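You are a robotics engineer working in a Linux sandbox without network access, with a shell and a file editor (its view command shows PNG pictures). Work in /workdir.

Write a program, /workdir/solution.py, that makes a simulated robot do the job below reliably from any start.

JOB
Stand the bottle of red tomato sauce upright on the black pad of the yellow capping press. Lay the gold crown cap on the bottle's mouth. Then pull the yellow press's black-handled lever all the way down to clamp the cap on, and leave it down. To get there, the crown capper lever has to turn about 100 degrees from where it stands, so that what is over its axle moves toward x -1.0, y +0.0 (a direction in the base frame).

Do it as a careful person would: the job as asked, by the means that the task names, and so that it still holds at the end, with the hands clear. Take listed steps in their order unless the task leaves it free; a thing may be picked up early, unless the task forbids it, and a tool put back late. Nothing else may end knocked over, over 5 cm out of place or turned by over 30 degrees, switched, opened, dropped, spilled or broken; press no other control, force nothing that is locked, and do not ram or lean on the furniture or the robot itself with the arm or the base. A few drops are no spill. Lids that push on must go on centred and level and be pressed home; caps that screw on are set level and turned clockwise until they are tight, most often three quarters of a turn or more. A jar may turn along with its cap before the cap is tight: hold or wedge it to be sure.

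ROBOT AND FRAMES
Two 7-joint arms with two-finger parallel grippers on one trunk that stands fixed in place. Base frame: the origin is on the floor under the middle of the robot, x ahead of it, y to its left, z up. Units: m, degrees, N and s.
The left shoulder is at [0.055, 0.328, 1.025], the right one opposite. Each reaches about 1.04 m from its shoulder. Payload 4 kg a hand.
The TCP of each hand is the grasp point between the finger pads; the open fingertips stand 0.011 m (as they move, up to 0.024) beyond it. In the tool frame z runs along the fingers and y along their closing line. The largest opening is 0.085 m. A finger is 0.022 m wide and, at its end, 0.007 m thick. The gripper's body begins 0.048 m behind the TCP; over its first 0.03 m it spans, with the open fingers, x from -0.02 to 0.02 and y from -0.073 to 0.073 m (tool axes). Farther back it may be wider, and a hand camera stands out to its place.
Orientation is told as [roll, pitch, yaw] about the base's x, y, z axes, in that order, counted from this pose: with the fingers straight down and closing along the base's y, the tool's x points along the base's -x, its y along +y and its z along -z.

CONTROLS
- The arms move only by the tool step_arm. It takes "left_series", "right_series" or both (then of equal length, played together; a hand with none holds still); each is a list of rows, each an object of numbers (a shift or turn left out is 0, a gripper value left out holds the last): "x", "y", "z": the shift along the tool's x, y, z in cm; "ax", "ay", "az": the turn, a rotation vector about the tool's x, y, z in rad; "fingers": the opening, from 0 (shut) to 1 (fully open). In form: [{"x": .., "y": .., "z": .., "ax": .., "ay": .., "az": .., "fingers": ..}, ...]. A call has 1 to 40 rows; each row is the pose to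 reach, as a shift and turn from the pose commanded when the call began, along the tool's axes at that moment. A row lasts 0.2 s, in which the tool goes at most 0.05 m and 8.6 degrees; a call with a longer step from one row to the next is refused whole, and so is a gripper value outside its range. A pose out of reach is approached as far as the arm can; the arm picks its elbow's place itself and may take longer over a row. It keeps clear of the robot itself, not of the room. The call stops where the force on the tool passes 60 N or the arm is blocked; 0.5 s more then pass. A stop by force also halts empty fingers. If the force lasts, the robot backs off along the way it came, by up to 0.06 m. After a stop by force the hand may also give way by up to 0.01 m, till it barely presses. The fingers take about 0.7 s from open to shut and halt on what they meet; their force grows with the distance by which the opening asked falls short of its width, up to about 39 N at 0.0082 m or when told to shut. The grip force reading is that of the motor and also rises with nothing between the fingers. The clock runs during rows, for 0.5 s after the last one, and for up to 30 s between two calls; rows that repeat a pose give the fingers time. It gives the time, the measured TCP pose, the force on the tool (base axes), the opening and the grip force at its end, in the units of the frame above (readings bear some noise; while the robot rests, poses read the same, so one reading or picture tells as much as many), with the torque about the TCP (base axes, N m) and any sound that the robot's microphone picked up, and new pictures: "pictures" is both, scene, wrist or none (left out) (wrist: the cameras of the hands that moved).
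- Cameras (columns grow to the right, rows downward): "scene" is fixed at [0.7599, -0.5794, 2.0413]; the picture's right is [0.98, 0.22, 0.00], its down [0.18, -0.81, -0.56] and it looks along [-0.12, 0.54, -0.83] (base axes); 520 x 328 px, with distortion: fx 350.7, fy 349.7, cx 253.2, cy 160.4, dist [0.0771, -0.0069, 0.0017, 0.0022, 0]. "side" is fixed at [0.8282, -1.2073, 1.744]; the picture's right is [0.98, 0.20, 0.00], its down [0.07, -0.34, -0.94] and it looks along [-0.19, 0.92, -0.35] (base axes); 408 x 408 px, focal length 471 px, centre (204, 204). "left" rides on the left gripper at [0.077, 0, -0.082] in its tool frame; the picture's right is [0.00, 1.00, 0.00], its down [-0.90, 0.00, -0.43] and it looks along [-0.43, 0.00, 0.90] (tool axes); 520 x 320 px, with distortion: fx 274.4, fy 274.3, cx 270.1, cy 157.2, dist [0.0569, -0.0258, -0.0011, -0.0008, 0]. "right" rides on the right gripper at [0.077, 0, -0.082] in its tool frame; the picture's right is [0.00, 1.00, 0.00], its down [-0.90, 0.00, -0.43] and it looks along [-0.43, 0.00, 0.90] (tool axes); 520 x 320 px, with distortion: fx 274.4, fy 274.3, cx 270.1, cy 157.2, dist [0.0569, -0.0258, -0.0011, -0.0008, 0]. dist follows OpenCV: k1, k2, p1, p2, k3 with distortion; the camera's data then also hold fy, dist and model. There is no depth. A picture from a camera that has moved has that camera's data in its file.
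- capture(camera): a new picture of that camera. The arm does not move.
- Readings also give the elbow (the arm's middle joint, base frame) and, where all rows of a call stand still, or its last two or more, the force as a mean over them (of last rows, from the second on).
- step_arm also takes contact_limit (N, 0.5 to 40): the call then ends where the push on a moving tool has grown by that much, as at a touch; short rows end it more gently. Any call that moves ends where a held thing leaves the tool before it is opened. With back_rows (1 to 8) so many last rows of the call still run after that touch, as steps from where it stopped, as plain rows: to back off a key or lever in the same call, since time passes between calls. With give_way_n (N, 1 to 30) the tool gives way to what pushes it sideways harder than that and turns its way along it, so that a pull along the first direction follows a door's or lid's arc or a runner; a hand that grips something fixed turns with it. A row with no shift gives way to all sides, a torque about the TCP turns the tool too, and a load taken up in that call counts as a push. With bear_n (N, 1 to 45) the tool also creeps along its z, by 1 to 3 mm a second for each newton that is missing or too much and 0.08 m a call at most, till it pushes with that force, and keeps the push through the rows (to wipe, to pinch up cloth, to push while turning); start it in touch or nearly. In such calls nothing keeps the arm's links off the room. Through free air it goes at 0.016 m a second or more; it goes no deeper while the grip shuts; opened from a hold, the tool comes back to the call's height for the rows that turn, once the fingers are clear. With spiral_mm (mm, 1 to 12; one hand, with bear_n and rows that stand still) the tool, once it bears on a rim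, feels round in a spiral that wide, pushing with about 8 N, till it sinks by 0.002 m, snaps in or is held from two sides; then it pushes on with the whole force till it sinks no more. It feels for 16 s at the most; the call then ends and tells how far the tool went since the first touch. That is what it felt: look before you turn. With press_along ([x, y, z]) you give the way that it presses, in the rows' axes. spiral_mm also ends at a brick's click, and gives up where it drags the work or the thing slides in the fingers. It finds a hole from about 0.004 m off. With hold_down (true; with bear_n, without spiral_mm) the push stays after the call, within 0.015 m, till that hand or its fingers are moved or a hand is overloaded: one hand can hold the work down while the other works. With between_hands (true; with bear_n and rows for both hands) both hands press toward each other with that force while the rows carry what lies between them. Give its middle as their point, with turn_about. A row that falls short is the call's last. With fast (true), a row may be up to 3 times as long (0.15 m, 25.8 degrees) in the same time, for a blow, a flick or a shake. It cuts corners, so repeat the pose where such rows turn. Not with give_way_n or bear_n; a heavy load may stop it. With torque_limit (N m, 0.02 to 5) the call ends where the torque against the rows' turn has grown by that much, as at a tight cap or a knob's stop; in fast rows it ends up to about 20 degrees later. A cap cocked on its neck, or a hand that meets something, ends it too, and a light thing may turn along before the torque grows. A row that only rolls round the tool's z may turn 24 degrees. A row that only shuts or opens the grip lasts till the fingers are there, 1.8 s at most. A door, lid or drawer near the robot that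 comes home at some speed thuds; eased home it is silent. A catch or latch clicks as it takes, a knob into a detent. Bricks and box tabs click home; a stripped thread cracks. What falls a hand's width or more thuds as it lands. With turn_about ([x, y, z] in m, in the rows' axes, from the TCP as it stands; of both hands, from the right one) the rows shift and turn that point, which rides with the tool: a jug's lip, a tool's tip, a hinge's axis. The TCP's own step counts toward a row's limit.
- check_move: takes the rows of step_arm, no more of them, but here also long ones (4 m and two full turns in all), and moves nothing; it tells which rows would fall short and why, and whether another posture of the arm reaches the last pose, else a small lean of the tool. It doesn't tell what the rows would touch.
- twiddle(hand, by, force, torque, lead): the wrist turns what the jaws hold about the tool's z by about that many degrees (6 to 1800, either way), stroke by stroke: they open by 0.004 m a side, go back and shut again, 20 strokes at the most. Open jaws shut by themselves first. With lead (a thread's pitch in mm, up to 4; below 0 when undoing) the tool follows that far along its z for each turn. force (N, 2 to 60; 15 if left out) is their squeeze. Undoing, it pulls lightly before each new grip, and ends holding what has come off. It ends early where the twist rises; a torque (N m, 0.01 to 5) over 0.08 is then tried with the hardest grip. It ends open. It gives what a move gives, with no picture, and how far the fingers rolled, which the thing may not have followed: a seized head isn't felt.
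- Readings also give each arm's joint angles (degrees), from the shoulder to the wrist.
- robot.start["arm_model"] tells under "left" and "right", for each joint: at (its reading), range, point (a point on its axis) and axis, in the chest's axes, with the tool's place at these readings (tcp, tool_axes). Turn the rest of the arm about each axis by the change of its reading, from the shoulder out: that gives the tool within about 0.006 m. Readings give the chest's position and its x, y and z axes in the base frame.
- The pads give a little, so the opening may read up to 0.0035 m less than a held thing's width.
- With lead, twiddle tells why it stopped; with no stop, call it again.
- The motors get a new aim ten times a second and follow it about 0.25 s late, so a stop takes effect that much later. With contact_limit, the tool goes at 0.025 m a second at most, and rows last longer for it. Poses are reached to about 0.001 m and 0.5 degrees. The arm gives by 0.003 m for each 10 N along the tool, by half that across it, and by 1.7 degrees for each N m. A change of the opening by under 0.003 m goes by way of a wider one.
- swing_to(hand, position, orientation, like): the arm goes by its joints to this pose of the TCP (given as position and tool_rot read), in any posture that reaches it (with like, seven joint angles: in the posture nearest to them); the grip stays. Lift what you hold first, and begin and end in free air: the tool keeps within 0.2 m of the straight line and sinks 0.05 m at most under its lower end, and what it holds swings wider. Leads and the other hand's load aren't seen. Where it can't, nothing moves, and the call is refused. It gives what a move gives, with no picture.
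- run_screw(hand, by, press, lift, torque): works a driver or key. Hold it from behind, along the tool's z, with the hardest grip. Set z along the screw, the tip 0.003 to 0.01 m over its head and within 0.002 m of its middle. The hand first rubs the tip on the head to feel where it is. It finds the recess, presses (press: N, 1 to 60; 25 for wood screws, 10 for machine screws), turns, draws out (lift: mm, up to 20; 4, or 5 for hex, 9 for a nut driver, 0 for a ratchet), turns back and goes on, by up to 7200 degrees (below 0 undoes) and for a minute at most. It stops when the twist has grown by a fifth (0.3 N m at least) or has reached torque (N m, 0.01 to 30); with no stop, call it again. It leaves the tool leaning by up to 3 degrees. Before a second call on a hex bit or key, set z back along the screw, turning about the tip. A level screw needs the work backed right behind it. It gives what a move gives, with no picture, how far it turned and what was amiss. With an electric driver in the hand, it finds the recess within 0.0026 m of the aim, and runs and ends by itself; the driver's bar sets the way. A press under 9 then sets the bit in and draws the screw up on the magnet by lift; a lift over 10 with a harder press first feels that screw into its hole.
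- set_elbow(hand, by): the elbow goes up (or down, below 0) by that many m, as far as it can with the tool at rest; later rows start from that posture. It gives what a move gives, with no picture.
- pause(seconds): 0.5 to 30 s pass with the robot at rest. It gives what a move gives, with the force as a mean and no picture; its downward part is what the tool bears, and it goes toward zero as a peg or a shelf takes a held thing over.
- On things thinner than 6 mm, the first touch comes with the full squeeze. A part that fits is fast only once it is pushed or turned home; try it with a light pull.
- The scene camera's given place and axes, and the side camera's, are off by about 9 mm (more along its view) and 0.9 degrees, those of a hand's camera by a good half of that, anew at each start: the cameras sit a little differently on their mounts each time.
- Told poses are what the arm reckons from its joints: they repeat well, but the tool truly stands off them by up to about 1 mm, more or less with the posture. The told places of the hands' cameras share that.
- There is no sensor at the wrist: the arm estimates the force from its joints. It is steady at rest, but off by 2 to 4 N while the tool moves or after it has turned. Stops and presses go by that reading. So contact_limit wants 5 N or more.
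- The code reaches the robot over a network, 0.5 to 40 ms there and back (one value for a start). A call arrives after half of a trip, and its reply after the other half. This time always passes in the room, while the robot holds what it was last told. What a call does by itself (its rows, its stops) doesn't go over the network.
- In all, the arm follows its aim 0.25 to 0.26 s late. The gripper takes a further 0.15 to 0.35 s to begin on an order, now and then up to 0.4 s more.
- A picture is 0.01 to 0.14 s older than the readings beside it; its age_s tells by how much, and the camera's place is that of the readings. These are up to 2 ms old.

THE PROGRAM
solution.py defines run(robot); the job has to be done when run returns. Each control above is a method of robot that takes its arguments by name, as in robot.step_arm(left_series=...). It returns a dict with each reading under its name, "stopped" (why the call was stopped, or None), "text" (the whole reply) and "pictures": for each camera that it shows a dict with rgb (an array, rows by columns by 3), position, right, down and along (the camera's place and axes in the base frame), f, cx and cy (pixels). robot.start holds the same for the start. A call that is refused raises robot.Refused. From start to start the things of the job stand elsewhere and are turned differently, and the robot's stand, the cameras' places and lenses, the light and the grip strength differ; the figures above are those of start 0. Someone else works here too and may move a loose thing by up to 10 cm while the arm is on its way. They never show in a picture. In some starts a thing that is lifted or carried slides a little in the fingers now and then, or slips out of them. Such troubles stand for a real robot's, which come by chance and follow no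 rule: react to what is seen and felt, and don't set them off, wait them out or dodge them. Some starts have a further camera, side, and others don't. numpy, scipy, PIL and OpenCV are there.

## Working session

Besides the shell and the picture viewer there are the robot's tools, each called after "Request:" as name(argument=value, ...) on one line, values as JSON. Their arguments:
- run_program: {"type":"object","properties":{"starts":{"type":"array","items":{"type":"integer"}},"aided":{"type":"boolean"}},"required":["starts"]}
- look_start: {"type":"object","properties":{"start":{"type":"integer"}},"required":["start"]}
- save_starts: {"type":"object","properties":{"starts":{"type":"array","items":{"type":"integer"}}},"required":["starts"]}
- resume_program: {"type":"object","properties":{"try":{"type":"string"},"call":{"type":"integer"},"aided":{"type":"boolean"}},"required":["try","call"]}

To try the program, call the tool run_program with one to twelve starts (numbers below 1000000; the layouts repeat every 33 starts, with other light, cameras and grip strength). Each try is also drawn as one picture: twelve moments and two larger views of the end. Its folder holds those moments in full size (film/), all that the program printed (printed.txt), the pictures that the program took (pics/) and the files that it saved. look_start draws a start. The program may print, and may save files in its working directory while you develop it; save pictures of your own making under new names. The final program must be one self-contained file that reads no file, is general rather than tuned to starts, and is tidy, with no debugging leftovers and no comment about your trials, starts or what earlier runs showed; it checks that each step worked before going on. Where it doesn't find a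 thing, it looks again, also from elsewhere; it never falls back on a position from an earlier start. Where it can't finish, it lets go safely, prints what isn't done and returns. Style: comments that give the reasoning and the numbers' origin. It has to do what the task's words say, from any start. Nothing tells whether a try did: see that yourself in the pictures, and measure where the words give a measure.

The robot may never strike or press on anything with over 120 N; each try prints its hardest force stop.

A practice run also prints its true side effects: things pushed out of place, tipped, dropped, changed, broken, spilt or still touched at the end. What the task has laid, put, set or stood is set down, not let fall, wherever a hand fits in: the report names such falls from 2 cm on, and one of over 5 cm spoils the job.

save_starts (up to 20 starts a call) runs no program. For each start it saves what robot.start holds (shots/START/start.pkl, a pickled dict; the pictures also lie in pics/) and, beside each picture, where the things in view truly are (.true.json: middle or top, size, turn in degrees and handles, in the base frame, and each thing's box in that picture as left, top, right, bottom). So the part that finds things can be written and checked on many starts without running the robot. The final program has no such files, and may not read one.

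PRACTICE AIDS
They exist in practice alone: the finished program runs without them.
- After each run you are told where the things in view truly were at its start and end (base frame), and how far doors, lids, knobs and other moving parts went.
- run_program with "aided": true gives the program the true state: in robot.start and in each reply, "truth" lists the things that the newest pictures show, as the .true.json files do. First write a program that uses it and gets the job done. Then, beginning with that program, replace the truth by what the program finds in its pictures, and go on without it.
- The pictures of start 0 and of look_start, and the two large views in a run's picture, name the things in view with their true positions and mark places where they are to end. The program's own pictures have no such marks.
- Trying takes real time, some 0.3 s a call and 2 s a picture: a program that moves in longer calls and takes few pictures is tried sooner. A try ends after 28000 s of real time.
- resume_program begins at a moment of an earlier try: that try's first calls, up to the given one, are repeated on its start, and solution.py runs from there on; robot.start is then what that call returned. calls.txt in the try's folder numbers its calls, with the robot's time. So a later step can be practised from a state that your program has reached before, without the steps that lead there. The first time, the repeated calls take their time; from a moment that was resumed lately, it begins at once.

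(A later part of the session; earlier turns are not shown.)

```bash
cd /workdir/dev; cat p0_head.py p1_geom.py
```

```text
"""Cap a bottle of tomato sauce with the yellow bench press.

The press is found first.  Pictures of it from a hand give both the bench's place and the
way that hand's camera sits on its mount.  For each step the program then lists the ways in
which a hand could do it, keeps those that stay clear of the room and that an arm can follow,
and takes the best.  The bottle and the cap are measured again and again while the hand closes
in, and once more after they are let go; the lever's stop is felt.  A step that hasn't worked
is done anew from where the things are then.
"""
import warnings

import cv2
import numpy as np
from scipy import ndimage
from scipy.optimize import least_squares
from scipy.spatial.transform import Rotation

# ------------------------------------------------------------------ measures
# Lengths are in metres.  The "bench frame" has its origin on the bench top under
# the middle of the yellow press's pad, x toward the press's column and z up.
BENCH_Z = 0.86            # bench top over the floor
PAD_TOP, PAD_R = 0.010, 0.035
CORKER_Y = 0.26           # the red corker stands beside the press, on a like base plate
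COLUMN_X, COLUMN_R = 0.075, 0.016              # of both
BOTTLE_R, BOTTLE_H, NECK_R = 0.031, 0.220, 0.014
SAUCE_PROFILE = [(0.0258, 0.007), (0.0274, 0.011), (0.0274, 0.130), (0.0243, 0.141), (0.018, 0.1538)]
CAP_R, CAP_TOP_R, CAP_H = 0.0158, 0.0131, 0.006
WINE_R, WINE_PITCH = 0.037, 0.095              # a row of three wine bottles behind the corker
WINE_CORNER = np.array([(0.165, 0.245, 0.0), (0.38, 0.39, 0.0)])     # bounds for the first of them
LEVER_PIVOT = np.array([0.022, -0.044, 0.392])
LEVER_LEAN = 11.5         # degrees by which the raised lever leans toward the wall
LEVER_DOWN = 103.3        # degrees from raised to where the bell sits on a clamped cap
HANDLE_AT, HANDLE_R = 0.245, 0.015             # its thickest part: from the axle, radius
MAX_OPENING = 0.085
CAMERA_AT = np.array([0.077, 0.0, -0.0815])     # hand camera, tool frame
CAMERA_LEAN = 25.5        # degrees between its line of sight and the fingers
MOUNT_SPREAD = np.repeat([0.005, 0.008], 3)    # how far it may sit off its told place: m, rad
JOINT_SPREAD = 0.005      # the same for a joint's zero, in an arm that is out of true
UP = np.array([0.0, 0.0, 1.0])
TOOL_DOWN = np.diag([-1.0, 1.0, -1.0])         # tool axes at roll = pitch = yaw = 0


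class GiveUp(Exception):
    """The job can't be finished safely; the text says why."""


# ------------------------------------------------------------------ geometry
def unit(v):
    return v / np.linalg.norm(v, axis=-1, keepdims=True)


def turn(rotvec):
    return Rotation.from_rotvec(rotvec).as_matrix()


def turn_z(degrees):
    return turn([0.0, 0.0, np.radians(degrees)])


def rotvec_of(R):
    """Rotation vectors of a stack of matrices (turns well below 180 degrees)."""
    v = 0.5 * np.stack([R[..., 2, 1] - R[..., 1, 2], R[..., 0, 2] - R[..., 2, 0],
                        R[..., 1, 0] - R[..., 0, 1]], -1)
    s = np.linalg.norm(v, axis=-1, keepdims=True)
    c = 0.5 * (np.trace(R, axis1=-2, axis2=-1)[..., None] - 1.0)
    return v * np.arctan2(s, c) / np.maximum(s, 1e-12)


def heading(v):
    return np.degrees(np.arctan2(v[1], v[0]))


def level(azimuth):
    return np.array([np.cos(np.radians(azimuth)), np.sin(np.radians(azimuth)), 0.0])


def leaning(azimuth, tilt):
    """Tool axes with the fingers leaning from straight down toward `azimuth` by
    `tilt` degrees, the closing line level and the camera underneath."""
    return turn_z(azimuth) @ turn([0.0, -np.radians(tilt), 0.0]) @ TOOL_DOWN


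def viewing(target, azimuth, slant, distance, roll=0.0):
    """Tool pose whose camera looks at `target` from `distance`, toward `azimuth`
    and `slant` degrees off straight down, rolled about its line of sight."""
    sight = leaning(azimuth, slant)[:, 2]
    R = turn(np.radians(roll) * sight) @ leaning(azimuth, slant - CAMERA_LEAN)
    return target - distance * sight - R @ CAMERA_AT, R


def angle_between(R, S):
    return np.degrees(np.arccos(np.clip((np.sum(R * S) - 1.0) / 2, -1.0, 1.0)))


def steps_between(a, b, step, degrees):
    """How many steps of at most these sizes lead from pose a to pose b."""
    need = max(np.linalg.norm(b[0] - a[0]) / step, angle_between(a[1], b[1]) / degrees, 1.0)
    return int(np.ceil(need))


def between(a, b, count):
    """`count` poses on the straight way from pose a (left out) to pose b."""
    share = np.arange(1, count + 1)[:, None] / count
    spin = Rotation.from_matrix(a[1].T @ b[1]).as_rotvec()
    return list(zip(a[0] + share * (b[0] - a[0]), a[1] @ turn(share * spin)))


def through(stations, step, degrees):
    """Poses in short steps along straight ways from station to station, the first left out."""
    return [pose for a, b in zip(stations, stations[1:])
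            for pose in between(a, b, steps_between(a, b, step, degrees))]


class Bench:
    """Where the bench frame lies in the robot's base frame."""

    def __init__(self, x, y, yaw):
        self.origin = np.array([x, y, BENCH_Z])
        self.pose_xy = np.array([x, y, yaw])
        self.R = turn_z(yaw)

    def to_base(self, points):
        return np.asarray(points, float) @ self.R.T + self.origin

    def to_bench(self, points):
        return (np.asarray(points, float) - self.origin) @ self.R

    def pose(self, point, R, tool_point=(0.0, 0.0, 0.0)):
        """The TCP's pose that puts a point of the tool at `point`, with tool axes R."""
        return self.to_base(point - R @ tool_point), self.R @ R


def lever_direction(angle):
    """Along the lever, in the bench frame, when it has been pulled by `angle`."""
    a = np.radians(LEVER_LEAN - angle)
    return np.array([np.sin(a), 0.0, np.cos(a)])


# ------------------------------------------------------------------ kinematics
class Chain:
    """One arm's kinematics, from the arm model; works on stacks of postures."""

    def __init__(self, model, chest, chest_axes):
        A, chest = np.array(chest_axes, float).T, np.array(chest, float)
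        self.q0 = np.radians(model["at"])
        self.low, self.high = np.radians(model["range"]).T
        self.points = np.array(model["point"]) @ A.T + chest
        self.axes = unit(np.array(model["axis"]) @ A.T)
        self.tcp = A @ np.array(model["tcp"]) + chest
        self.tool = Rotation.from_matrix(A @ np.array(model["tool_axes"]).T).as_matrix()
        self.cross = np.array([np.cross(np.eye(3), a) for a in self.axes])

    def forward(self, q):
        """TCP, tool axes, and a point on and the direction of each joint's axis."""
        n = len(q)
        R, t = np.broadcast_to(np.eye(3), (n, 3, 3)), np.zeros((n, 3))
        points, axes = np.empty((n, 7, 3)), np.empty((n, 7, 3))
        for i, K in enumerate(self.cross):
            points[:, i] = R @ self.points[i] + t
            axes[:, i] = R @ self.axes[i]
            a = (q[:, i] - self.q0[i])[:, None, None]
            R = R @ (np.eye(3) + np.sin(a) * K + (1.0 - np.cos(a)) * (K @ K))
            t = points[:, i] - R @ self.points[i]
        return R @ self.tcp + t, R @ self.tool, points, axes

    def solve(self, q, position, R, rounds, damping=0.01, centring=0.0):
        """Least-motion steps toward the poses, which is also how the arm itself
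        follows rows.  `centring` spends the spare freedom on leaving the joints'
        ends.  Gives the postures and how far each misses (m, with 0.2 m a radian)."""
        q = q.copy()
        middle, half = (self.high + self.low) / 2, (self.high - self.low) / 2
        for k in range(rounds + 1):
            p, Rq, points, axes = self.forward(q)
            error = np.concatenate([position - p, 0.2 * rotvec_of(R @ Rq.swapaxes(1, 2))], 1)
            if k == rounds:
                return q, np.linalg.norm(error, axis=1)
            Jt = np.concatenate([np.cross(axes, p[:, None] - points), 0.2 * axes], 2)
            J = Jt.swapaxes(1, 2)
            drift = -centring * ((q - middle) / half) ** 7 * (k < rounds - 3)
            rest = error[..., None] - J @ drift[..., None]
            step = drift + (Jt @ np.linalg.solve(J @ Jt + damping ** 2 * np.eye(6), rest))[..., 0]
            step /= np.maximum(1.0, np.abs(step).max(1, keepdims=True) / 0.5)
            q = np.clip(q + step, self.low, self.high)

    def slack(self, q):
        """Degrees left to the nearest joint's end."""
        return np.degrees(np.minimum(q - self.low, self.high - q).min(-1))


def arm_balls(points):
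    """Balls (centres, radii) that cover the links from the shoulder to the flange."""
    #        from, to joint, share of the way, radius
    layout = [(1, 2, 0.4, 0.06), (1, 2, 0.8, 0.06), (2, 3, 0.2, 0.055), (2, 3, 0.6, 0.06),
              (2, 3, 1.0, 0.07), (3, 4, 0.35, 0.06), (3, 4, 0.7, 0.05), (4, 5, 0.0, 0.045),
              (4, 5, 0.5, 0.05), (4, 5, 1.0, 0.06), (5, 6, 0.3, 0.052), (5, 6, 0.55, 0.044),
              (5, 6, 0.8, 0.042)]
    a, b, share, radius = np.array(layout).T
    a, b = a.astype(int), b.astype(int)
    return points[:, a] + (points[:, b] - points[:, a]) * share[:, None], radius


def hand_balls(opening):
    """Rows (x, y, z, radius) in the tool frame that cover the hand but for its finger
    pads; the outline is measured on pictures taken by the other hand."""
    gap = opening / 2
    balls = [(0, 0, -0.064, 0.020), (0, 0, -0.092, 0.028), (0, 0, -0.122, 0.040),
             (0, 0, -0.150, 0.040), (0.082, 0, -0.100, 0.020), (0.052, 0, -0.116, 0.010)]
    for side in (-1, 1):
        balls += [(0, side * (gap + 0.010), -0.018, 0.014),
                  (0, side * (0.022 + 0.8 * gap), -0.040, 0.019),
                  (0, side * (0.038 + 0.4 * gap), -0.060, 0.019),
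                  (0, side * 0.052, -0.078, 0.019), (0, side * 0.025, -0.072, 0.022),
                  (0.064, side * 0.030, -0.155, 0.021)]
        balls += [(-0.044, side * 0.010, z, 0.014) for z in (-0.094, -0.111)]
    return np.array(balls + [(0.064, 0, -0.155, 0.021)])


def fingertip(opening):
    """How far the fingertips stand beyond the TCP: they swing forward as they shut."""
    return np.interp(opening, [0.0, 0.03, 0.045, 0.06, 0.075, 0.085],
                     [0.0243, 0.0235, 0.0218, 0.0190, 0.0148, 0.011])


def pad_balls(opening):
    """The same for the pads, 0.022 wide and 0.007 thick."""
    tip = fingertip(opening) - 0.0035
    return np.array([(x, side * (opening / 2 + 0.0035), tip - back, 0.0037)
                     for side in (-1, 1) for x in (-0.0075, 0.0075) for back in (0, 0.012)])


# ------------------------------------------------------------------ obstacles
def block(x, y, z, radius=0.0):
    """A box from spans along x, y, z, grown by `radius` in x and y only."""
    spans = np.array([np.broadcast_to(np.array(s, float), 2) for s in (x, y, z)])
    return np.r_[spans.mean(1), np.ptp(spans, axis=1) / 2, radius]


def block_distance(points, blocks):
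    """Distance from each point to the nearest block (negative inside)."""
    x, y, z = (np.ascontiguousarray(points[..., i], np.float32) for i in range(3))
    nearest = np.full(x.shape, 9.0, np.float32)
    for cx, cy, cz, hx, hy, hz, radius in np.asarray(blocks, np.float32):
        dx, dy, dz = np.abs(x - cx) - hx, np.abs(y - cy) - hy, np.abs(z - cz) - hz
        flat = (np.sqrt(np.maximum(dx, 0) ** 2 + np.maximum(dy, 0) ** 2)
                + np.minimum(np.maximum(dx, dy), 0) - radius)
        d = (np.sqrt(np.maximum(flat, 0) ** 2 + np.maximum(dz, 0) ** 2)
             + np.minimum(np.maximum(flat, dz), 0))
        np.minimum(nearest, d, out=nearest)
    return nearest


# Keep-out shapes in the bench frame, measured on pictures rectified to the bench.
BENCH_TOP = [block((-0.2, 0.39), (-0.9, 0.58), (-0.3, 0.0))]
BASE_PLATES = [block((-0.064, 0.100), (y - 0.059, y + 0.059), (0, PAD_TOP), 0.01)
               for y in (0, CORKER_Y)]
BOLTS = [block(x, y + side * 0.055, (0, 0.016), 0.008)
         for x in (-0.06, 0.095) for y in (0, CORKER_Y) for side in (-1, 1)]
FURNITURE = [
    block(COLUMN_X, 0, (0, 0.37), COLUMN_R + 0.001),                          # press: column
    block(COLUMN_X, 0, (0, 0.04), 0.025),                                     # its foot
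    block((-0.015, 0.09), (-0.016, 0.016), (0.361, 0.423), 0.007),           # head
    block(0, 0, (0.314, 0.342), 0.020), block(0, 0, (0.34, 0.525), 0.011),    # bell, ram
    block((0.002, 0.042), (-0.055, 0), (0.372, 0.412)),                       # lever's hub
    block(COLUMN_X, CORKER_Y, (0, 0.52), COLUMN_R + 0.001),                   # corker: column
    block(COLUMN_X, CORKER_Y, (0, 0.04), 0.025),                              # its foot
    block((-0.02, 0.09), (0.24, 0.28), (0.30, 0.37), 0.008),                  # funnel
    block((-0.02, 0.09), (0.21, 0.28), (0.49, 0.58), 0.008),                  # head
    block(0, 0.26, (0.42, 0.68), 0.012),                                      # ram
    block((0.02, 0.09), 0.216, (0.55, 0.86), 0.018),                          # lever
    block((0.189, 0.37), (-0.08, 0.191), (0, 0.046)),                         # tray of corks
    block(0.2, (-0.775, -0.525), (0, 0.125), 0.1),                            # scales
    block(0.2, -0.65, (0, 0.22), 0.05),                                       # their pointer
    block(-0.05, (-0.72, -0.46), (0, 0.065), 0.025),                          # their weights
    block((-0.12, 0.0), (-0.88, -0.76), (0, 0.045)),                          # soap
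    block((0.385, 2), (-3, 3), (-1, 2)),                                      # wall
    block((0.15, 0.4), (-0.9, 0.6), (0.78, 1.2)),                             # shelf on it
    block((-3, 0.4), (0.68, 2), (-1, 2)),                                     # pantry shelves
    block((-0.25, 0.4), (-2, -0.9), (-1, 0.0)),                               # barrel's stand
    block((-0.1, 0.4), (-2, -0.92), (0, 0.65)),                               # barrel
]
# The robot's plate, mast and head, in the base frame.
TRUNK = [block((-0.08, 0.2), (-0.48, 0.48), (0.6, 0.745)), block(-0.03, 0, (0.7, 1.52), 0.035),
         block((-0.11, 0.09), (-0.11, 0.11), (1.48, 1.63))]
# All the room that the bottle may take up, body and neck, till it is found.
ANY_BOTTLE = [block((-0.2, 0.39), (-0.6, 0.5), (0, 0.17)),
              block((-0.185, 0.39), (-0.6, 0.5), (0, PAD_TOP + BOTTLE_H))]


def wine_blocks(firsts):
    """The row of three wine bottles, whose first one stands at any of these places."""
    (x, y, _), (far, left, _) = np.min(firsts, 0), np.max(firsts, 0)
    return [block((x, far), (y, left + 2 * WINE_PITCH), (0, 0.33), WINE_R + 0.002)]


def grown(blocks, by):
    return [b + by * np.array([0, 0, 0, 0, 0, 1, 1]) for b in blocks]


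def bottle_blocks(foot, spare=0.0):
    """The bottle, with `spare` more all round."""
    x, y, z = foot
    return [block(x, y, (z, z + 0.165), BOTTLE_R + spare),
            block(x, y, (z, z + BOTTLE_H + 0.004), NECK_R + 0.002 + spare)]


def lever_blocks(angle, reach=0.285):
    """The lever as a string of small blocks; its handle begins 0.18 from the axle."""
    blocks = []
    for r in np.arange(0.04, reach - 0.009, 0.026):
        x, y, z = LEVER_PIVOT + r * lever_direction(angle)
        size = 0.014 if r > 0.17 else 0.010
        blocks.append(block(x, y, (z - size, z + size), size))
    return blocks
```

```bash
cd /workdir/dev; cat p4b_things.py; cat p2_arm.py
```

```text
# ------------------------------------------------------------------ the bottle and the cap
def standing(places):
    """Places (bench frame) at the height of what lies under them: bench or base plate."""
    places = np.array(places, float) * (1, 1, 0)
    places[..., 2] = np.where(block_distance(places, BASE_PLATES) <= 0, PAD_TOP, 0.0)
    return places


def bench_grid(step):
    xs, ys = np.arange(-0.19, 0.37, step), np.arange(-0.88, 0.57, step)
    return standing(lattice(xs, ys, 0.0)).reshape(len(xs), len(ys), 3)


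def in_sight(eye, points, blocks):
    """Whether no block lies between the eye and each point (bench frame)."""
    share = np.linspace(0.0, 1.0, 40)[:, None, None] ** 1.5
    return block_distance(points + share * (eye - points), blocks).min(0) > 0.002


def around(place, reach, step):
    offsets = np.arange(-reach, reach + step / 2, step)
    return place + lattice(offsets, offsets, 0.0)


def facing(view, places):
    """For each place (base frame), rows of axes: toward the camera, across, up."""
    toward = unit((view.position - places) * (1, 1, 0))
    return np.stack([toward, np.cross(UP, toward), np.broadcast_to(UP, toward.shape)], -2)


def near_side(radius, z, count, kept):
    """Of a ring of `count` points in such axes, those that lie toward the camera."""
    return np.roll(ring(radius, z, count), kept // 2, 0)[:kept]


def spot_wine(views, bench):
    """The places that the first wine bottle may have: its foot and the two beside it are
    dark and far less warm in colour than the wood before them."""
    xs, ys, _ = (np.arange(low, high, 0.005) for low, high in WINE_CORNER.T)
    firsts, match = lattice(xs, ys, 0.0), 0.0
    feet = bench.to_base(firsts[:, None] + lattice(0.0, WINE_PITCH * np.arange(3), 0.0))
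    for view in views:
        pixels = view.project(bench.to_base(bench_grid(0.02)))
        wood = np.median(view.read(view.warmth, pixels[view.shows(pixels)]))
        green = ramp(view.warmth, wood - 0.06, wood - 0.16) * ramp(view.bright, 150, 110)
        glass, before = (feet[..., None, :] + near_side(radius, z, 16, 5) @ facing(view, feet)
                         for radius, z in ((WINE_R - 0.003, 0.012), (WINE_R + 0.009, 0.0)))
        match = match + np.maximum(view.share(green, glass) - view.share(green, before, 1.0), 0).mean(1)
    return firsts[match > 0.85 * match.max()] if match.max() > 1.0 else WINE_CORNER


def bottle_match(view, feet):
    """How well the colours fit the bottle at these feet (base frame); 1 at best."""
    def share(layer, points, unseen):
        return view.share(layer, feet[:, None] + points @ axes, unseen)

    axes = facing(view, feet)
    body = np.vstack([lattice(0.0, (-0.018, 0.0, 0.018), (0.025, 0.06, 0.1, 0.13)),
                      lattice(0.02, (-0.01, 0.01), 0.016), lattice(0.0, (-0.01, 0.01), 0.15)])
    beside = np.vstack([lattice(0.0, (-0.038, 0.038), (0.02, 0.07, 0.13)),
                        lattice(0.04, (-0.012, 0.012), 0.0), lattice(0.0, (-0.012, 0.012), 0.2)])
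    neck = lattice(0.0, 0.0, (0.19, 0.2, 0.21))
    return ((share(view.sauce, body, 0.3) - share(view.sauce, beside, 0.0))
            * (0.8 + 0.2 * share(ramp(view.tint, 0.02, 0.08), neck, 0.5)))


def spot_bottle(view, bench):
    """(match, foot in the bench frame) of the best place on the whole bench."""
    feet = bench_grid(0.005).reshape(-1, 3)
    match = bottle_match(view, bench.to_base(feet))
    best = np.flatnonzero(match > match.max() - 0.04)
    best = best[np.linalg.norm(feet[best] - feet[np.argmax(match)], axis=1) < 0.06]
    foot = feet[best].mean(0)
    # The thick glass of the foot hides sauce, so the colours fit best 0.01 m too far off.
    return match.max(), standing(foot + 0.01 * unit((bench.to_bench(view.position) - foot) * (1, 1, 0)))


def fit_bottle(view, bench, near, doubt):
    """(match of outline and colours, foot in the bench frame) for the best place up to `doubt`
    nearer or farther.  For low views only: seen from above, the glass mirrors too much."""
    sauce = np.vstack([ring(r, z) for r, z in SAUCE_PROFILE])
    foot = bench.to_base(near)
    nearer, aside = np.arange(-doubt, doubt + 0.001, 0.004), np.arange(-0.016, 0.017, 0.001)
    shifts = lattice(nearer, aside, 0.0) @ facing(view, foot)
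    points, normals = outline(view, foot + sauce, 4.0)
    pixels = view.project(points + shifts[:, None])
    step = view.read(view.tint, pixels + 2.5 * normals) - view.read(view.tint, pixels - 2.5 * normals)
    foot = foot + shifts[np.argmax((np.clip(step, 0, 0.1) * view.shows(pixels)).mean(1))]
    inside, outside = ramp(view.tint, -0.02, -0.07), ramp(view.tint, -0.07, -0.02)
    for reach in (3, 2, 1.5):
        foot[2] = BENCH_Z + standing(bench.to_bench(foot))[2]
        points, normals = outline(view, foot + sauce, 2.0)
        shift, fitting = pull_to_edges(view, points, normals, inside, outside, reach, (0.01, 0.01, 0.0005))
        foot = foot + shift
    # The corker's red column gives as good an outline, but its colours match by 0.3 at most.
    colours = bottle_match(view, foot[None])[0]
    return (fitting + colours) / 2 if colours > 0.37 else 0.0, standing(bench.to_bench(foot))


def find_bottle(view, bench, near):
    """The bottle's foot, or None: about there, or wherever it has been moved.  The place itself
    gets a try of its own, for with the fingers in the picture a wide search can stray."""
    tries = [(near, 0.0), (near, 0.04), (spot_bottle(view, bench)[1], 0.04)]
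    match, foot = max((fit_bottle(view, bench, *where) for where in tries), key=lambda fit: fit[0])
    return foot if match > BOTTLE_FITS else None


def pull_to_edges(view, points, normals, inside, outside, reach, spread):
    """The shift that lays points (base frame) on the picture's edges, held back by how far
    it is expected to go along each axis; and the share of the points that then fit."""
    pixels = view.project(points)
    distance, clear = edges_near(view, pixels, normals, inside, outside, reach)
    if clear.sum() < 10:
        return np.zeros(3), 0.0

    def errors(shift):
        return (((view.project(points + shift) - pixels) * normals).sum(1) - distance)[clear]

    def costs(shift):       # an edge counts less and less as it lies over 0.7 pixels off
        e = errors(shift) / 0.7
        return np.r_[0.7 * np.sign(e) * np.sqrt(np.log1p(e * e)), shift / spread]

    shift = least_squares(costs, np.zeros(3), x_scale=0.001).x
    return shift, (np.abs(errors(shift)) < 1.0).sum() / max(view.shows(pixels, 6).sum(), 0.5 * len(points))


def cap_edges(view, places, flipped):
    """The cap's visible edges at these places (base frame), with their normals in the picture:
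    the upper rim, the near half of the lower one and the two sloping sides.  Upside down, it
    is a mere disc, for its skirt then mirrors the bench."""
    sides = [np.linspace((0, side * CAP_R, 0), (0, side * CAP_TOP_R, CAP_H), 6) for side in (-1, 1)]
    curves = ([ring(CAP_R, CAP_H)] if flipped
              else [ring(CAP_TOP_R, CAP_H, 32), near_side(CAP_R, 0.0, 40, 19)] + sides)
    points = [places[:, None] + curve @ facing(view, places) for curve in curves]
    tangents = np.concatenate([unit(np.gradient(view.project(p), axis=1) + 1e-9) for p in points], 1)
    return np.concatenate(points, 1), tangents[..., ::-1] * (1, -1)


def cap_face(view, places, flipped):
    """Points on the part of the cap that is gold: the skirt's near side, or else the disc.
    The upright cap's top mirrors whatever is behind it."""
    face = ring(0.012, CAP_H, 16) if flipped else near_side(0.0143, CAP_H / 2, 24, 9)
    return places[:, None] + face @ facing(view, places)


def cap_doubt(view, places, flipped):
    """What to take off a match.  Shadows and edges on the press's plate fit a cap's outline by
    half, but have yellow all round and no metal's shine.  And what shines is no plain disc."""
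    face = view.read(np.log(view.bright + 15), view.project(cap_face(view, places, flipped)))
    paint = view.share(view.yellow, places[:, None] + ring(0.026, 0.0, 12))
    if flipped:
        return 0.25 * paint + 0.4 * ramp(np.abs(np.diff(face)).max(1), 0.12, 0.3)
    return 0.25 * paint * ramp(face.std(1), 0.25, 0.12)


def cap_match(view, places, flipped, blur):
    """How well the picture's edges fit the cap at these places; 1 at best."""
    def contrast(offset):
        a, b = view.read(colour, pixels + offset), view.read(colour, pixels - offset)
        return np.linalg.norm(a - b, axis=-1)

    colour = cv2.GaussianBlur(np.log(view.rgb + 15), (0, 0), blur)
    points, normals = cap_edges(view, places, flipped)
    pixels = view.project(points)
    edge = contrast(1.3 * blur * normals) - contrast(1.3 * blur * normals[..., ::-1] * (1, -1))
    gold = view.share(view.yellow, cap_face(view, places, flipped))
    return (np.tanh(edge / 0.12) * view.shows(pixels)).mean(1) * (0.5 + 0.5 * gold)


def fit_cap(view, bench, near, flipped):
    """(match, middle of the cap's underside in the bench frame) for the best fit about there."""
    place = bench.to_base(near)
    pixel = np.linalg.norm(place - view.position) / view.focal[0]       # metres
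    for reach, step, rises in ((0.014, 0.002, (0.0,)), (0.004, 0.001, np.linspace(-0.002, 0.002, 5))):
        places = np.vstack([around(place + rise * UP, reach, step) for rise in rises])
        match = cap_match(view, places, flipped, max(0.6 * step / pixel, 0.8))
        place = places[np.argmax(match - 10 * np.abs(places[:, 2] - place[2]))]
    rough, anywhere = place, np.ones_like(view.tint)
    for reach in (2, 1):
        [points], [normals] = cap_edges(view, place[None], flipped)
        shift, _ = pull_to_edges(view, points, normals, anywhere, anywhere, reach, (0.005, 0.005, 0.001))
        place = place + shift
    # Before yellow paint the edges can lead astray, which shows in an unlikely height.
    if abs(bench.to_bench(place)[2] - near[2]) > 0.0035:
        place = rough
    match = cap_match(view, place[None], flipped, 1.0) - cap_doubt(view, place[None], flipped)
    return match[0], bench.to_bench(place)


def cap_spots(view, bench, blocks):
    """(match, place in the bench frame) for the likeliest places on the whole bench.  Gold in
    line with a block is brass or paint, and the yellow plate's bolts look like small caps."""
    grid = bench_grid(0.004)
    places = grid.reshape(-1, 3)
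    tried = np.flatnonzero(view.share(view.yellow, cap_face(view, bench.to_base(places), False)) > 0.4)
    tried = tried[block_distance(places[tried] + 0.002 * UP, BOLTS + blocks) > CAP_R - 0.005]
    tried = tried[in_sight(bench.to_bench(view.position), places[tried] + CAP_H * UP, blocks)]
    if not len(tried):
        return []
    spots = bench.to_base(places[tried])
    blur = 0.002 * view.focal[0] / np.median(np.linalg.norm(spots - view.position, axis=1))
    match = np.zeros(len(places))
    match[tried] = cap_match(view, spots, False, max(blur, 0.8)) - cap_doubt(view, spots, False)
    match = match.reshape(grid.shape[:2])
    return [(match[i, j], grid[i, j]) for i, j in peaks(match, 7, 3) if match[i, j] > 0.2]


# ------------------------------------------------------------------ one arm
class Arm:
    """Plans and makes one arm's moves.  The robot keeps clear of itself only, so
    every move is first checked here against the room."""

    def __init__(self, robot, name, room):
        start = robot.start
        self.robot, self.name, self.room = robot, name, room
        self.chain = Chain(start["arm_model"][name], start["chest position"], start["chest axes"])
        self.shoulder = self.chain.points[1]
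        self.other = None
        self.mount = np.zeros(6)           # correction of the camera's told place
        self.offsets = np.zeros(7)         # and of the joints' readings
        self.bench = None                  # the bench as this arm's camera and joints find it
        self.sightings = []                # the pictures of the press that these come from
        self.exact = False                 # whether some of them are from near
        self.random = np.random.default_rng(0)
        self.note(start)
        self.told_aim = self.told_pose     # the pose last commanded
        self.home = self.q
        self.resting = self.body()
        self.opening = self.width

    def note(self, reply):
        def reading(key):
            return np.array(reply[f"{self.name}_{key}"], float)
        R = Rotation.from_euler("xyz", reading("tool_rot"), degrees=True).as_matrix() @ TOOL_DOWN
        self.told_pose = (reading("position"), R)
        self.q = np.radians(reading("joint angles"))
        self.width = float(reading("grip_width"))
        self.force = reading("contact_force")
        self.stopped = reply.get("stopped")
        self.short = "out of reach" in reply.get("text", "")

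    def truly(self, pose):
        """A pose as the robot tells it, corrected for the joints' offsets in the present posture."""
        (p, true_p), (R, true_R), _, _ = self.chain.forward(np.array([self.q, self.q + self.offsets]))
        return pose[0] + true_p - p, true_R @ R.T @ pose[1]

    @property
    def pose(self):
        return self.truly(self.told_pose)

    @property
    def aim(self):
        return self.truly(self.told_aim)

    # ---- clearances
    def hand_clearance(self, p, R, blocks, opening):
        balls = np.vstack([hand_balls(opening), pad_balls(opening)])
        centres = p[..., None, :] + balls[:, :3] @ R.swapaxes(-1, -2)
        return (block_distance(self.room.bench.to_bench(centres), blocks) - balls[:, 3]).min(-1)

    def hand_gap(self, stations, blocks, opening):
        """The hand's least clearance on the straight moves between these stations."""
        poses = list(stations[:1]) + through(stations, 0.02, 8.0)
        p, R = (np.array([pose[j] for pose in poses]) for j in (0, 1))
        return self.hand_clearance(p, R, blocks, opening).min()

    def body(self):
        """This arm where it rests while the other one works, as blocks in the base frame."""
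        p, R, points, _ = self.chain.forward(self.home[None])
        centres, radii = arm_balls(points)
        balls = list(zip(centres[0], radii))
        balls += [(p[0] + R[0] @ (0.015, 0, z), 0.08) for z in (-0.03, -0.12)]
        return [block(x, y, (z - 0.85 * r, z + 0.85 * r), r) for (x, y, z), r in balls] + self.foot()

    def foot(self):
        x, y, _ = self.chain.points[0]
        return [block(x, y, (0.7, self.shoulder[2] + 0.05), 0.055)]

    def clearances(self, q, groups, hand=True):
        """A row for each posture: how far the arm stays from each group of blocks and,
        last, from the robot itself."""
        p, R, points, _ = self.chain.forward(q)
        centres, radii = arm_balls(points)
        columns = [(block_distance(self.room.bench.to_bench(centres), blocks) - radii).min(1)
                   for blocks in groups]
        if hand:
            columns = [np.minimum(column, self.hand_clearance(p, R, blocks, self.opening))
                       for column, blocks in zip(columns, groups)]
        ends = p[:, None] + np.array([(0, 0, -0.03), (0.02, 0, -0.12)]) @ R.swapaxes(1, 2)
        centres, radii = np.concatenate([centres, ends], 1), np.r_[radii, 0.07, 0.08]
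        robot = (block_distance(centres, TRUNK + self.other.resting) - radii).min(1)
        own = (block_distance(centres[:, 7:], self.foot()) - radii[7:]).min(1)
        gaps = np.linalg.norm(centres[:, 11:, None] - centres[:, None, :4], axis=-1)
        folded = (gaps - radii[11:, None] - radii[:4]).min((1, 2))
        return np.stack(columns + [np.minimum.reduce([robot - 0.01, own, folded])], 1)

    # ---- planning
    def follow(self, q, ways, blocks):
        """Predict how the arm follows each way (equally many poses) from its posture q.
        Gives the last postures and a merit: 0 is barely possible, 1 is comfortable."""
        merit = np.ones(len(q))
        for k in range(len(ways[0])):
            live = np.flatnonzero(merit > 0)
            if not len(live):
                break
            p, R = (np.array([ways[i][k][j] for i in live]) for j in (0, 1))
            moved, miss = self.chain.solve(q[live], p, R, 4, damping=0.003)
            jump = np.degrees(np.abs(moved - q[live]).max(1))
            bend = np.degrees(moved[:, 3])
            terms = [(self.chain.slack(moved) - 4) / 14,
                     (self.clearances(moved, [blocks], hand=False).min(1) - 0.012) / 0.04,
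                     (bend - 14) / 20,                      # a stretched arm is soft and jerky
                     (32 - jump) / 16, np.where(miss < 0.001, 1.0, -1.0)]
            merit[live] = np.minimum(merit[live], np.minimum.reduce(terms))
            q = q.copy()
            q[live] = moved
        return q, merit

    def postures(self, poses, tries):
        """Several postures for each pose: (index of the pose, posture)."""
        index = np.repeat(np.arange(len(poses)), tries)
        p, R = (np.array([pose[j] for pose in poses])[index] for j in (0, 1))
        seeds = np.where(self.random.random((len(index), 1)) < 0.5, self.q, self.home)
        seeds = seeds + self.random.normal(size=seeds.shape) * (1.1, 0.5, 1.1, 0.3, 1.1, 0.6, 1.1)
        seeds[::tries] = self.q
        seeds = np.clip(seeds, self.chain.low + 0.2, self.chain.high - 0.2)
        q, _ = self.chain.solve(seeds, p, R, 22, damping=0.04, centring=0.25)
        q, miss = self.chain.solve(q, p, R, 3, damping=0.003)
        return index[miss < 0.0005], q[miss < 0.0005]

    def reaches(self, poses):
        """A quick first test, by the wrist's distance from the shoulder (the two long
        links measure 0.421 and 0.314; the wrist lies 0.3095 behind the TCP)."""
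        span = np.linalg.norm([p - 0.3095 * R[:, 2] - self.shoulder for p, R in poses], axis=1)
        return span.max() < 0.73 and span.min() > 0.25

    def strain(self, poses):
        """How far the poses lie beyond the 0.93 m to which the shoulder holds out the full
        bottle; at 1 m it has only 3 N to spare, and the bottle drags till it is nearer."""
        return max(max(np.linalg.norm((p - self.shoulder)[:2]) for p, _ in poses) - 0.93, 0.0)

    def choose(self, ways, blocks, bonus, tries):
        """(score, way's index, first posture) for the ways that this arm can follow."""
        index, q = self.postures([way[0] for way in ways], tries)
        if not len(index):
            return []
        _, merit = self.follow(q, [ways[i] for i in index], blocks)
        elbow = self.chain.forward(q)[2][:, 3, 2] - self.shoulder[2]
        travel = np.linalg.norm(q - self.q, axis=1)
        score = merit - 0.1 * travel + 0.5 * np.minimum(elbow - 0.15, 0) + np.asarray(bonus)[index]
        return [(score[i], index[i], q[i]) for i in np.flatnonzero(merit > 0)]

    def route(self, goal, blocks, zone, haste, margin=0.02):
        """Postures to pass on a clear way from the present one to `goal`, or None.  `zone`
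        is where something only may be: the way can begin or end in it, but leaves it by
        `haste` m a radian.  Two random trees grow toward each other; then corners are cut."""
        ends = np.array([self.q, goal])
        groups = [blocks, zone]
        end_clearance = self.clearances(ends, groups)
        gain = np.array([0.04, haste, 0.04])       # m of clearance for each radian of the way

        def clear_share(a, b):
            count = int(np.abs(b - a).max() / 0.035) + 2
            share = np.linspace(0, 1, count)
            q = a + share[:, None] * (b - a)
            # Near either end the way may be as tight as that end is itself.
            away = np.linalg.norm(q[:, None] - ends, axis=2, keepdims=True)
            need = np.minimum(margin, (end_clearance - 0.002 + gain * away).min(1))
            bad = np.flatnonzero((self.clearances(q, groups) < need).any(1))
            return 1.0 if not len(bad) else share[max(bad[0] - 2, 0)]

        if clear_share(*ends) == 1.0:
            return [goal]
        trees = [[(ends[0], None)], [(ends[1], None)]]

        def grow(tree, target):
            i = int(np.argmin([np.linalg.norm(q - target) for q, _ in tree]))
            share = clear_share(tree[i][0], target)
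            if share > 0:
                tree.append((tree[i][0] + share * (target - tree[i][0]), i))
            return share

        def trace(tree):
            chain, i = [], len(tree) - 1
            while i is not None:
                chain.append(tree[i][0])
                i = tree[i][1]
            return chain

        for k in range(500):
            sample = ends[0] + self.random.random() * (ends[1] - ends[0])
            sample = sample + self.random.normal(size=7) * (0.35 + k / 400)
            sample = np.clip(sample, self.chain.low + 0.1, self.chain.high - 0.1)
            a, b = trees[k % 2], trees[1 - k % 2]
            if grow(a, sample) > 0 and grow(b, a[-1][0]) == 1.0:
                chain = trace(trees[0])[::-1] + trace(trees[1])[1:]
                short, i = [], 0
                while i < len(chain) - 1:
                    i = next((j for j in range(len(chain) - 1, i + 1, -1)
                              if clear_share(chain[i], chain[j]) == 1.0), i + 1)
                    short.append(chain[i])
                return short
        return None

    # ---- moving
    def swing(self, goal, blocks, zone):
        """Go to a posture through open air.  Each swing_to is kept short, so that it
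        stays on the checked way and in the posture meant."""
        stations = self.route(goal, blocks, zone, 0.12) or self.route(goal, blocks, zone, 0.02)
        if stations is None:
            return False
        for station in stations:
            start = self.q
            for count in range(int(np.abs(station - start).max() / 1.2) + 1, 30):
                q = start + np.linspace(0, 1, 2 * count + 1)[:, None] * (station - start)
                p = self.chain.forward(q)[0]
                if np.linalg.norm(p[1::2] - (p[:-1:2] + p[2::2]) / 2, axis=1).max() < 0.035:
                    break
            for posture in q[2::2]:
                p, R, _, _ = self.chain.forward(posture[None])
                with warnings.catch_warnings():
                    warnings.simplefilter("ignore")     # level fingers: roll and yaw merge
                    angles = Rotation.from_matrix(R[0] @ TOOL_DOWN).as_euler("xyz", degrees=True)
                try:
                    self.note(self.robot.swing_to(
                        hand=self.name, position=p[0].tolist(), orientation=angles.tolist(),
                        like=np.degrees(posture).tolist()))
                except self.robot.Refused:
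                    return False
                self.told_aim = (p[0], R[0])
                if self.stopped or np.abs(self.q - posture).max() > 0.3:
                    self.told_aim = self.told_pose
                    return False
        return True

    def play(self, poses, opening=None, **options):
        """Move the tool through poses, one a row.  False if it doesn't get to the last.  Rows
        count from the commanded pose, the aim, which a stop puts back to the measured one."""
        if opening is not None:
            self.opening = opening
        for first in range(0, len(poses), 40):
            (p0, R0), rows = self.aim, []
            for p, R in poses[first:first + 40]:
                values = np.r_[100 * R0.T @ (p - p0), Rotation.from_matrix(R0.T @ R).as_rotvec()]
                rows.append(dict(zip(("x", "y", "z", "ax", "ay", "az"), values.tolist())))
                if opening is not None:
                    rows[-1]["fingers"] = float(np.clip(opening / MAX_OPENING, 0, 1))
            self.note(self.robot.step_arm(**{f"{self.name}_series": rows}, **options))
            if self.stopped or self.short:
                self.told_aim = self.told_pose
                return False
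            told_p, told_R = self.told_aim
            self.told_aim = (told_p + told_R @ R0.T @ (p - p0), told_R @ R0.T @ R)
            if np.linalg.norm(self.pose[0] - p) > 0.02:
                return False
        return True

    def go(self, *stations, step=0.03, degrees=6.0, **options):
        return self.play(through([self.aim, *stations], step, degrees), **options)

    def shift(self, offset, step=0.03, **options):
        return self.go((self.aim[0] + offset, self.aim[1]), step=step, **options)

    def grip(self, opening):
        self.play([self.aim] * 2, opening=opening)

    def rest_force(self):
        """The force on the tool as a mean at rest, which is steadier than one reading."""
        self.note(self.robot.pause(seconds=0.5))
        return self.force

    def look(self):
        """A picture from the hand.  Its place is reckoned from the TCP's reading, so that
        what is measured in it and the moves made on that share the reading's error."""
        view = hand_view(self.robot.capture(camera=self.name)["pictures"][self.name], self.told_pose, None)
        _, _, [points], [axes] = self.chain.forward(self.q[None])
        view.sway = np.hstack([np.cross(axes, view.position - points) @ view.axes, axes @ view.axes]).T
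        view.place(self.mount + view.sway @ self.offsets)
        return view
```

```bash
cd /workdir; ls runs | tail -20; ls runs/038_start1026; sed -n 120,215p runs/038_start1026/calls.txt | cut -c1-220
```

```text
037_start204
037_start222
037_start3
037_start9
038_start1003
038_start1010
038_start1012
038_start1015
038_start1021
038_start1026
038_start1029
038_start1033
038_start1046
038_start1047
039_start1021
040_start1021
041_start1021
042_start1021
043_start1021
044_start1021
calls.txt
film
film.png
pics
printed.txt
solution.py
120 169.6 s capture
121 172.9 s swing_to
122 173.6 s step_arm
123 173.6 s capture
124 176.8 s swing_to
125 179.6 s swing_to
126 180.3 s step_arm
127 180.3 s capture
128 182.6 s swing_to
129 186.0 s swing_to
130 189.6 s swing_to
131 193.2 s swing_to
132 193.9 s step_arm
133 193.9 s capture
134 196.7 s swing_to
135 199.6 s swing_to
136 200.3 s step_arm
137 200.3 s capture
138 203.2 s swing_to
139 205.5 s swing_to
140 207.5 s swing_to
141 210.1 s swing_to
142 211.4 s swing_to
143 212.1 s step_arm
144 212.1 s capture
145 214.4 s step_arm
146 218.3 s swing_to
147 219.9 s swing_to
148 222.2 s swing_to
149 223.9 s swing_to
150 226.2 s swing_to
151 227.9 s swing_to
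152 229.9 s swing_to
153 232.8 s swing_to
154 235.4 s swing_to
155 238.0 s swing_to
156 239.7 s swing_to
157 241.2 s swing_to
158 242.8 s swing_to
159 245.4 s swing_to
160 246.7 s swing_to
161 247.4 s step_arm
162 247.4 s capture
163 249.4 s step_arm
164 249.4 s capture
165 251.6 s step_arm
166 255.1 s step_arm
167 257.0 s swing_to
168 259.6 s swing_to
169 262.1 s swing_to
170 264.4 s swing_to
171 265.1 s step_arm
172 265.1 s capture
173 268.2 s step_arm
174 272.1 s step_arm
175 272.8 s step_arm
176 272.8 s capture
177 272.8 s capture
178 277.5 s swing_to
179 279.0 s step_arm
180 279.0 s capture
181 288.6 s step_arm
182 289.7 s swing_to
183 290.4 s step_arm
184 290.4 s capture
185 292.8 s step_arm
186 296.9 s step_arm
187 297.6 s step_arm
188 297.6 s capture
189 297.6 s capture
190 301.4 s swing_to
191 303.1 s step_arm
192 303.1 s capture
193 306.1 s step_arm
194 308.1 s swing_to
195 308.9 s step_arm
196 308.9 s capture
197 310.8 s step_arm
198 310.9 s capture
199 312.0 s step_arm
200 313.8 s step_arm
201 314.9 s step_arm
202 316.4 s step_arm
203 320.3 s step_arm
204 321.4 s step_arm
205 321.4 s capture
206 323.7 s step_arm
207 325.6 s step_arm
208 326.9 s step_arm
209 328.2 s step_arm
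210 330.1 s step_arm
211 330.1 s capture
212 331.5 s step_arm
213 333.2 s step_arm
214 336.3 s swing_to
215 339.3 s swing_to
```

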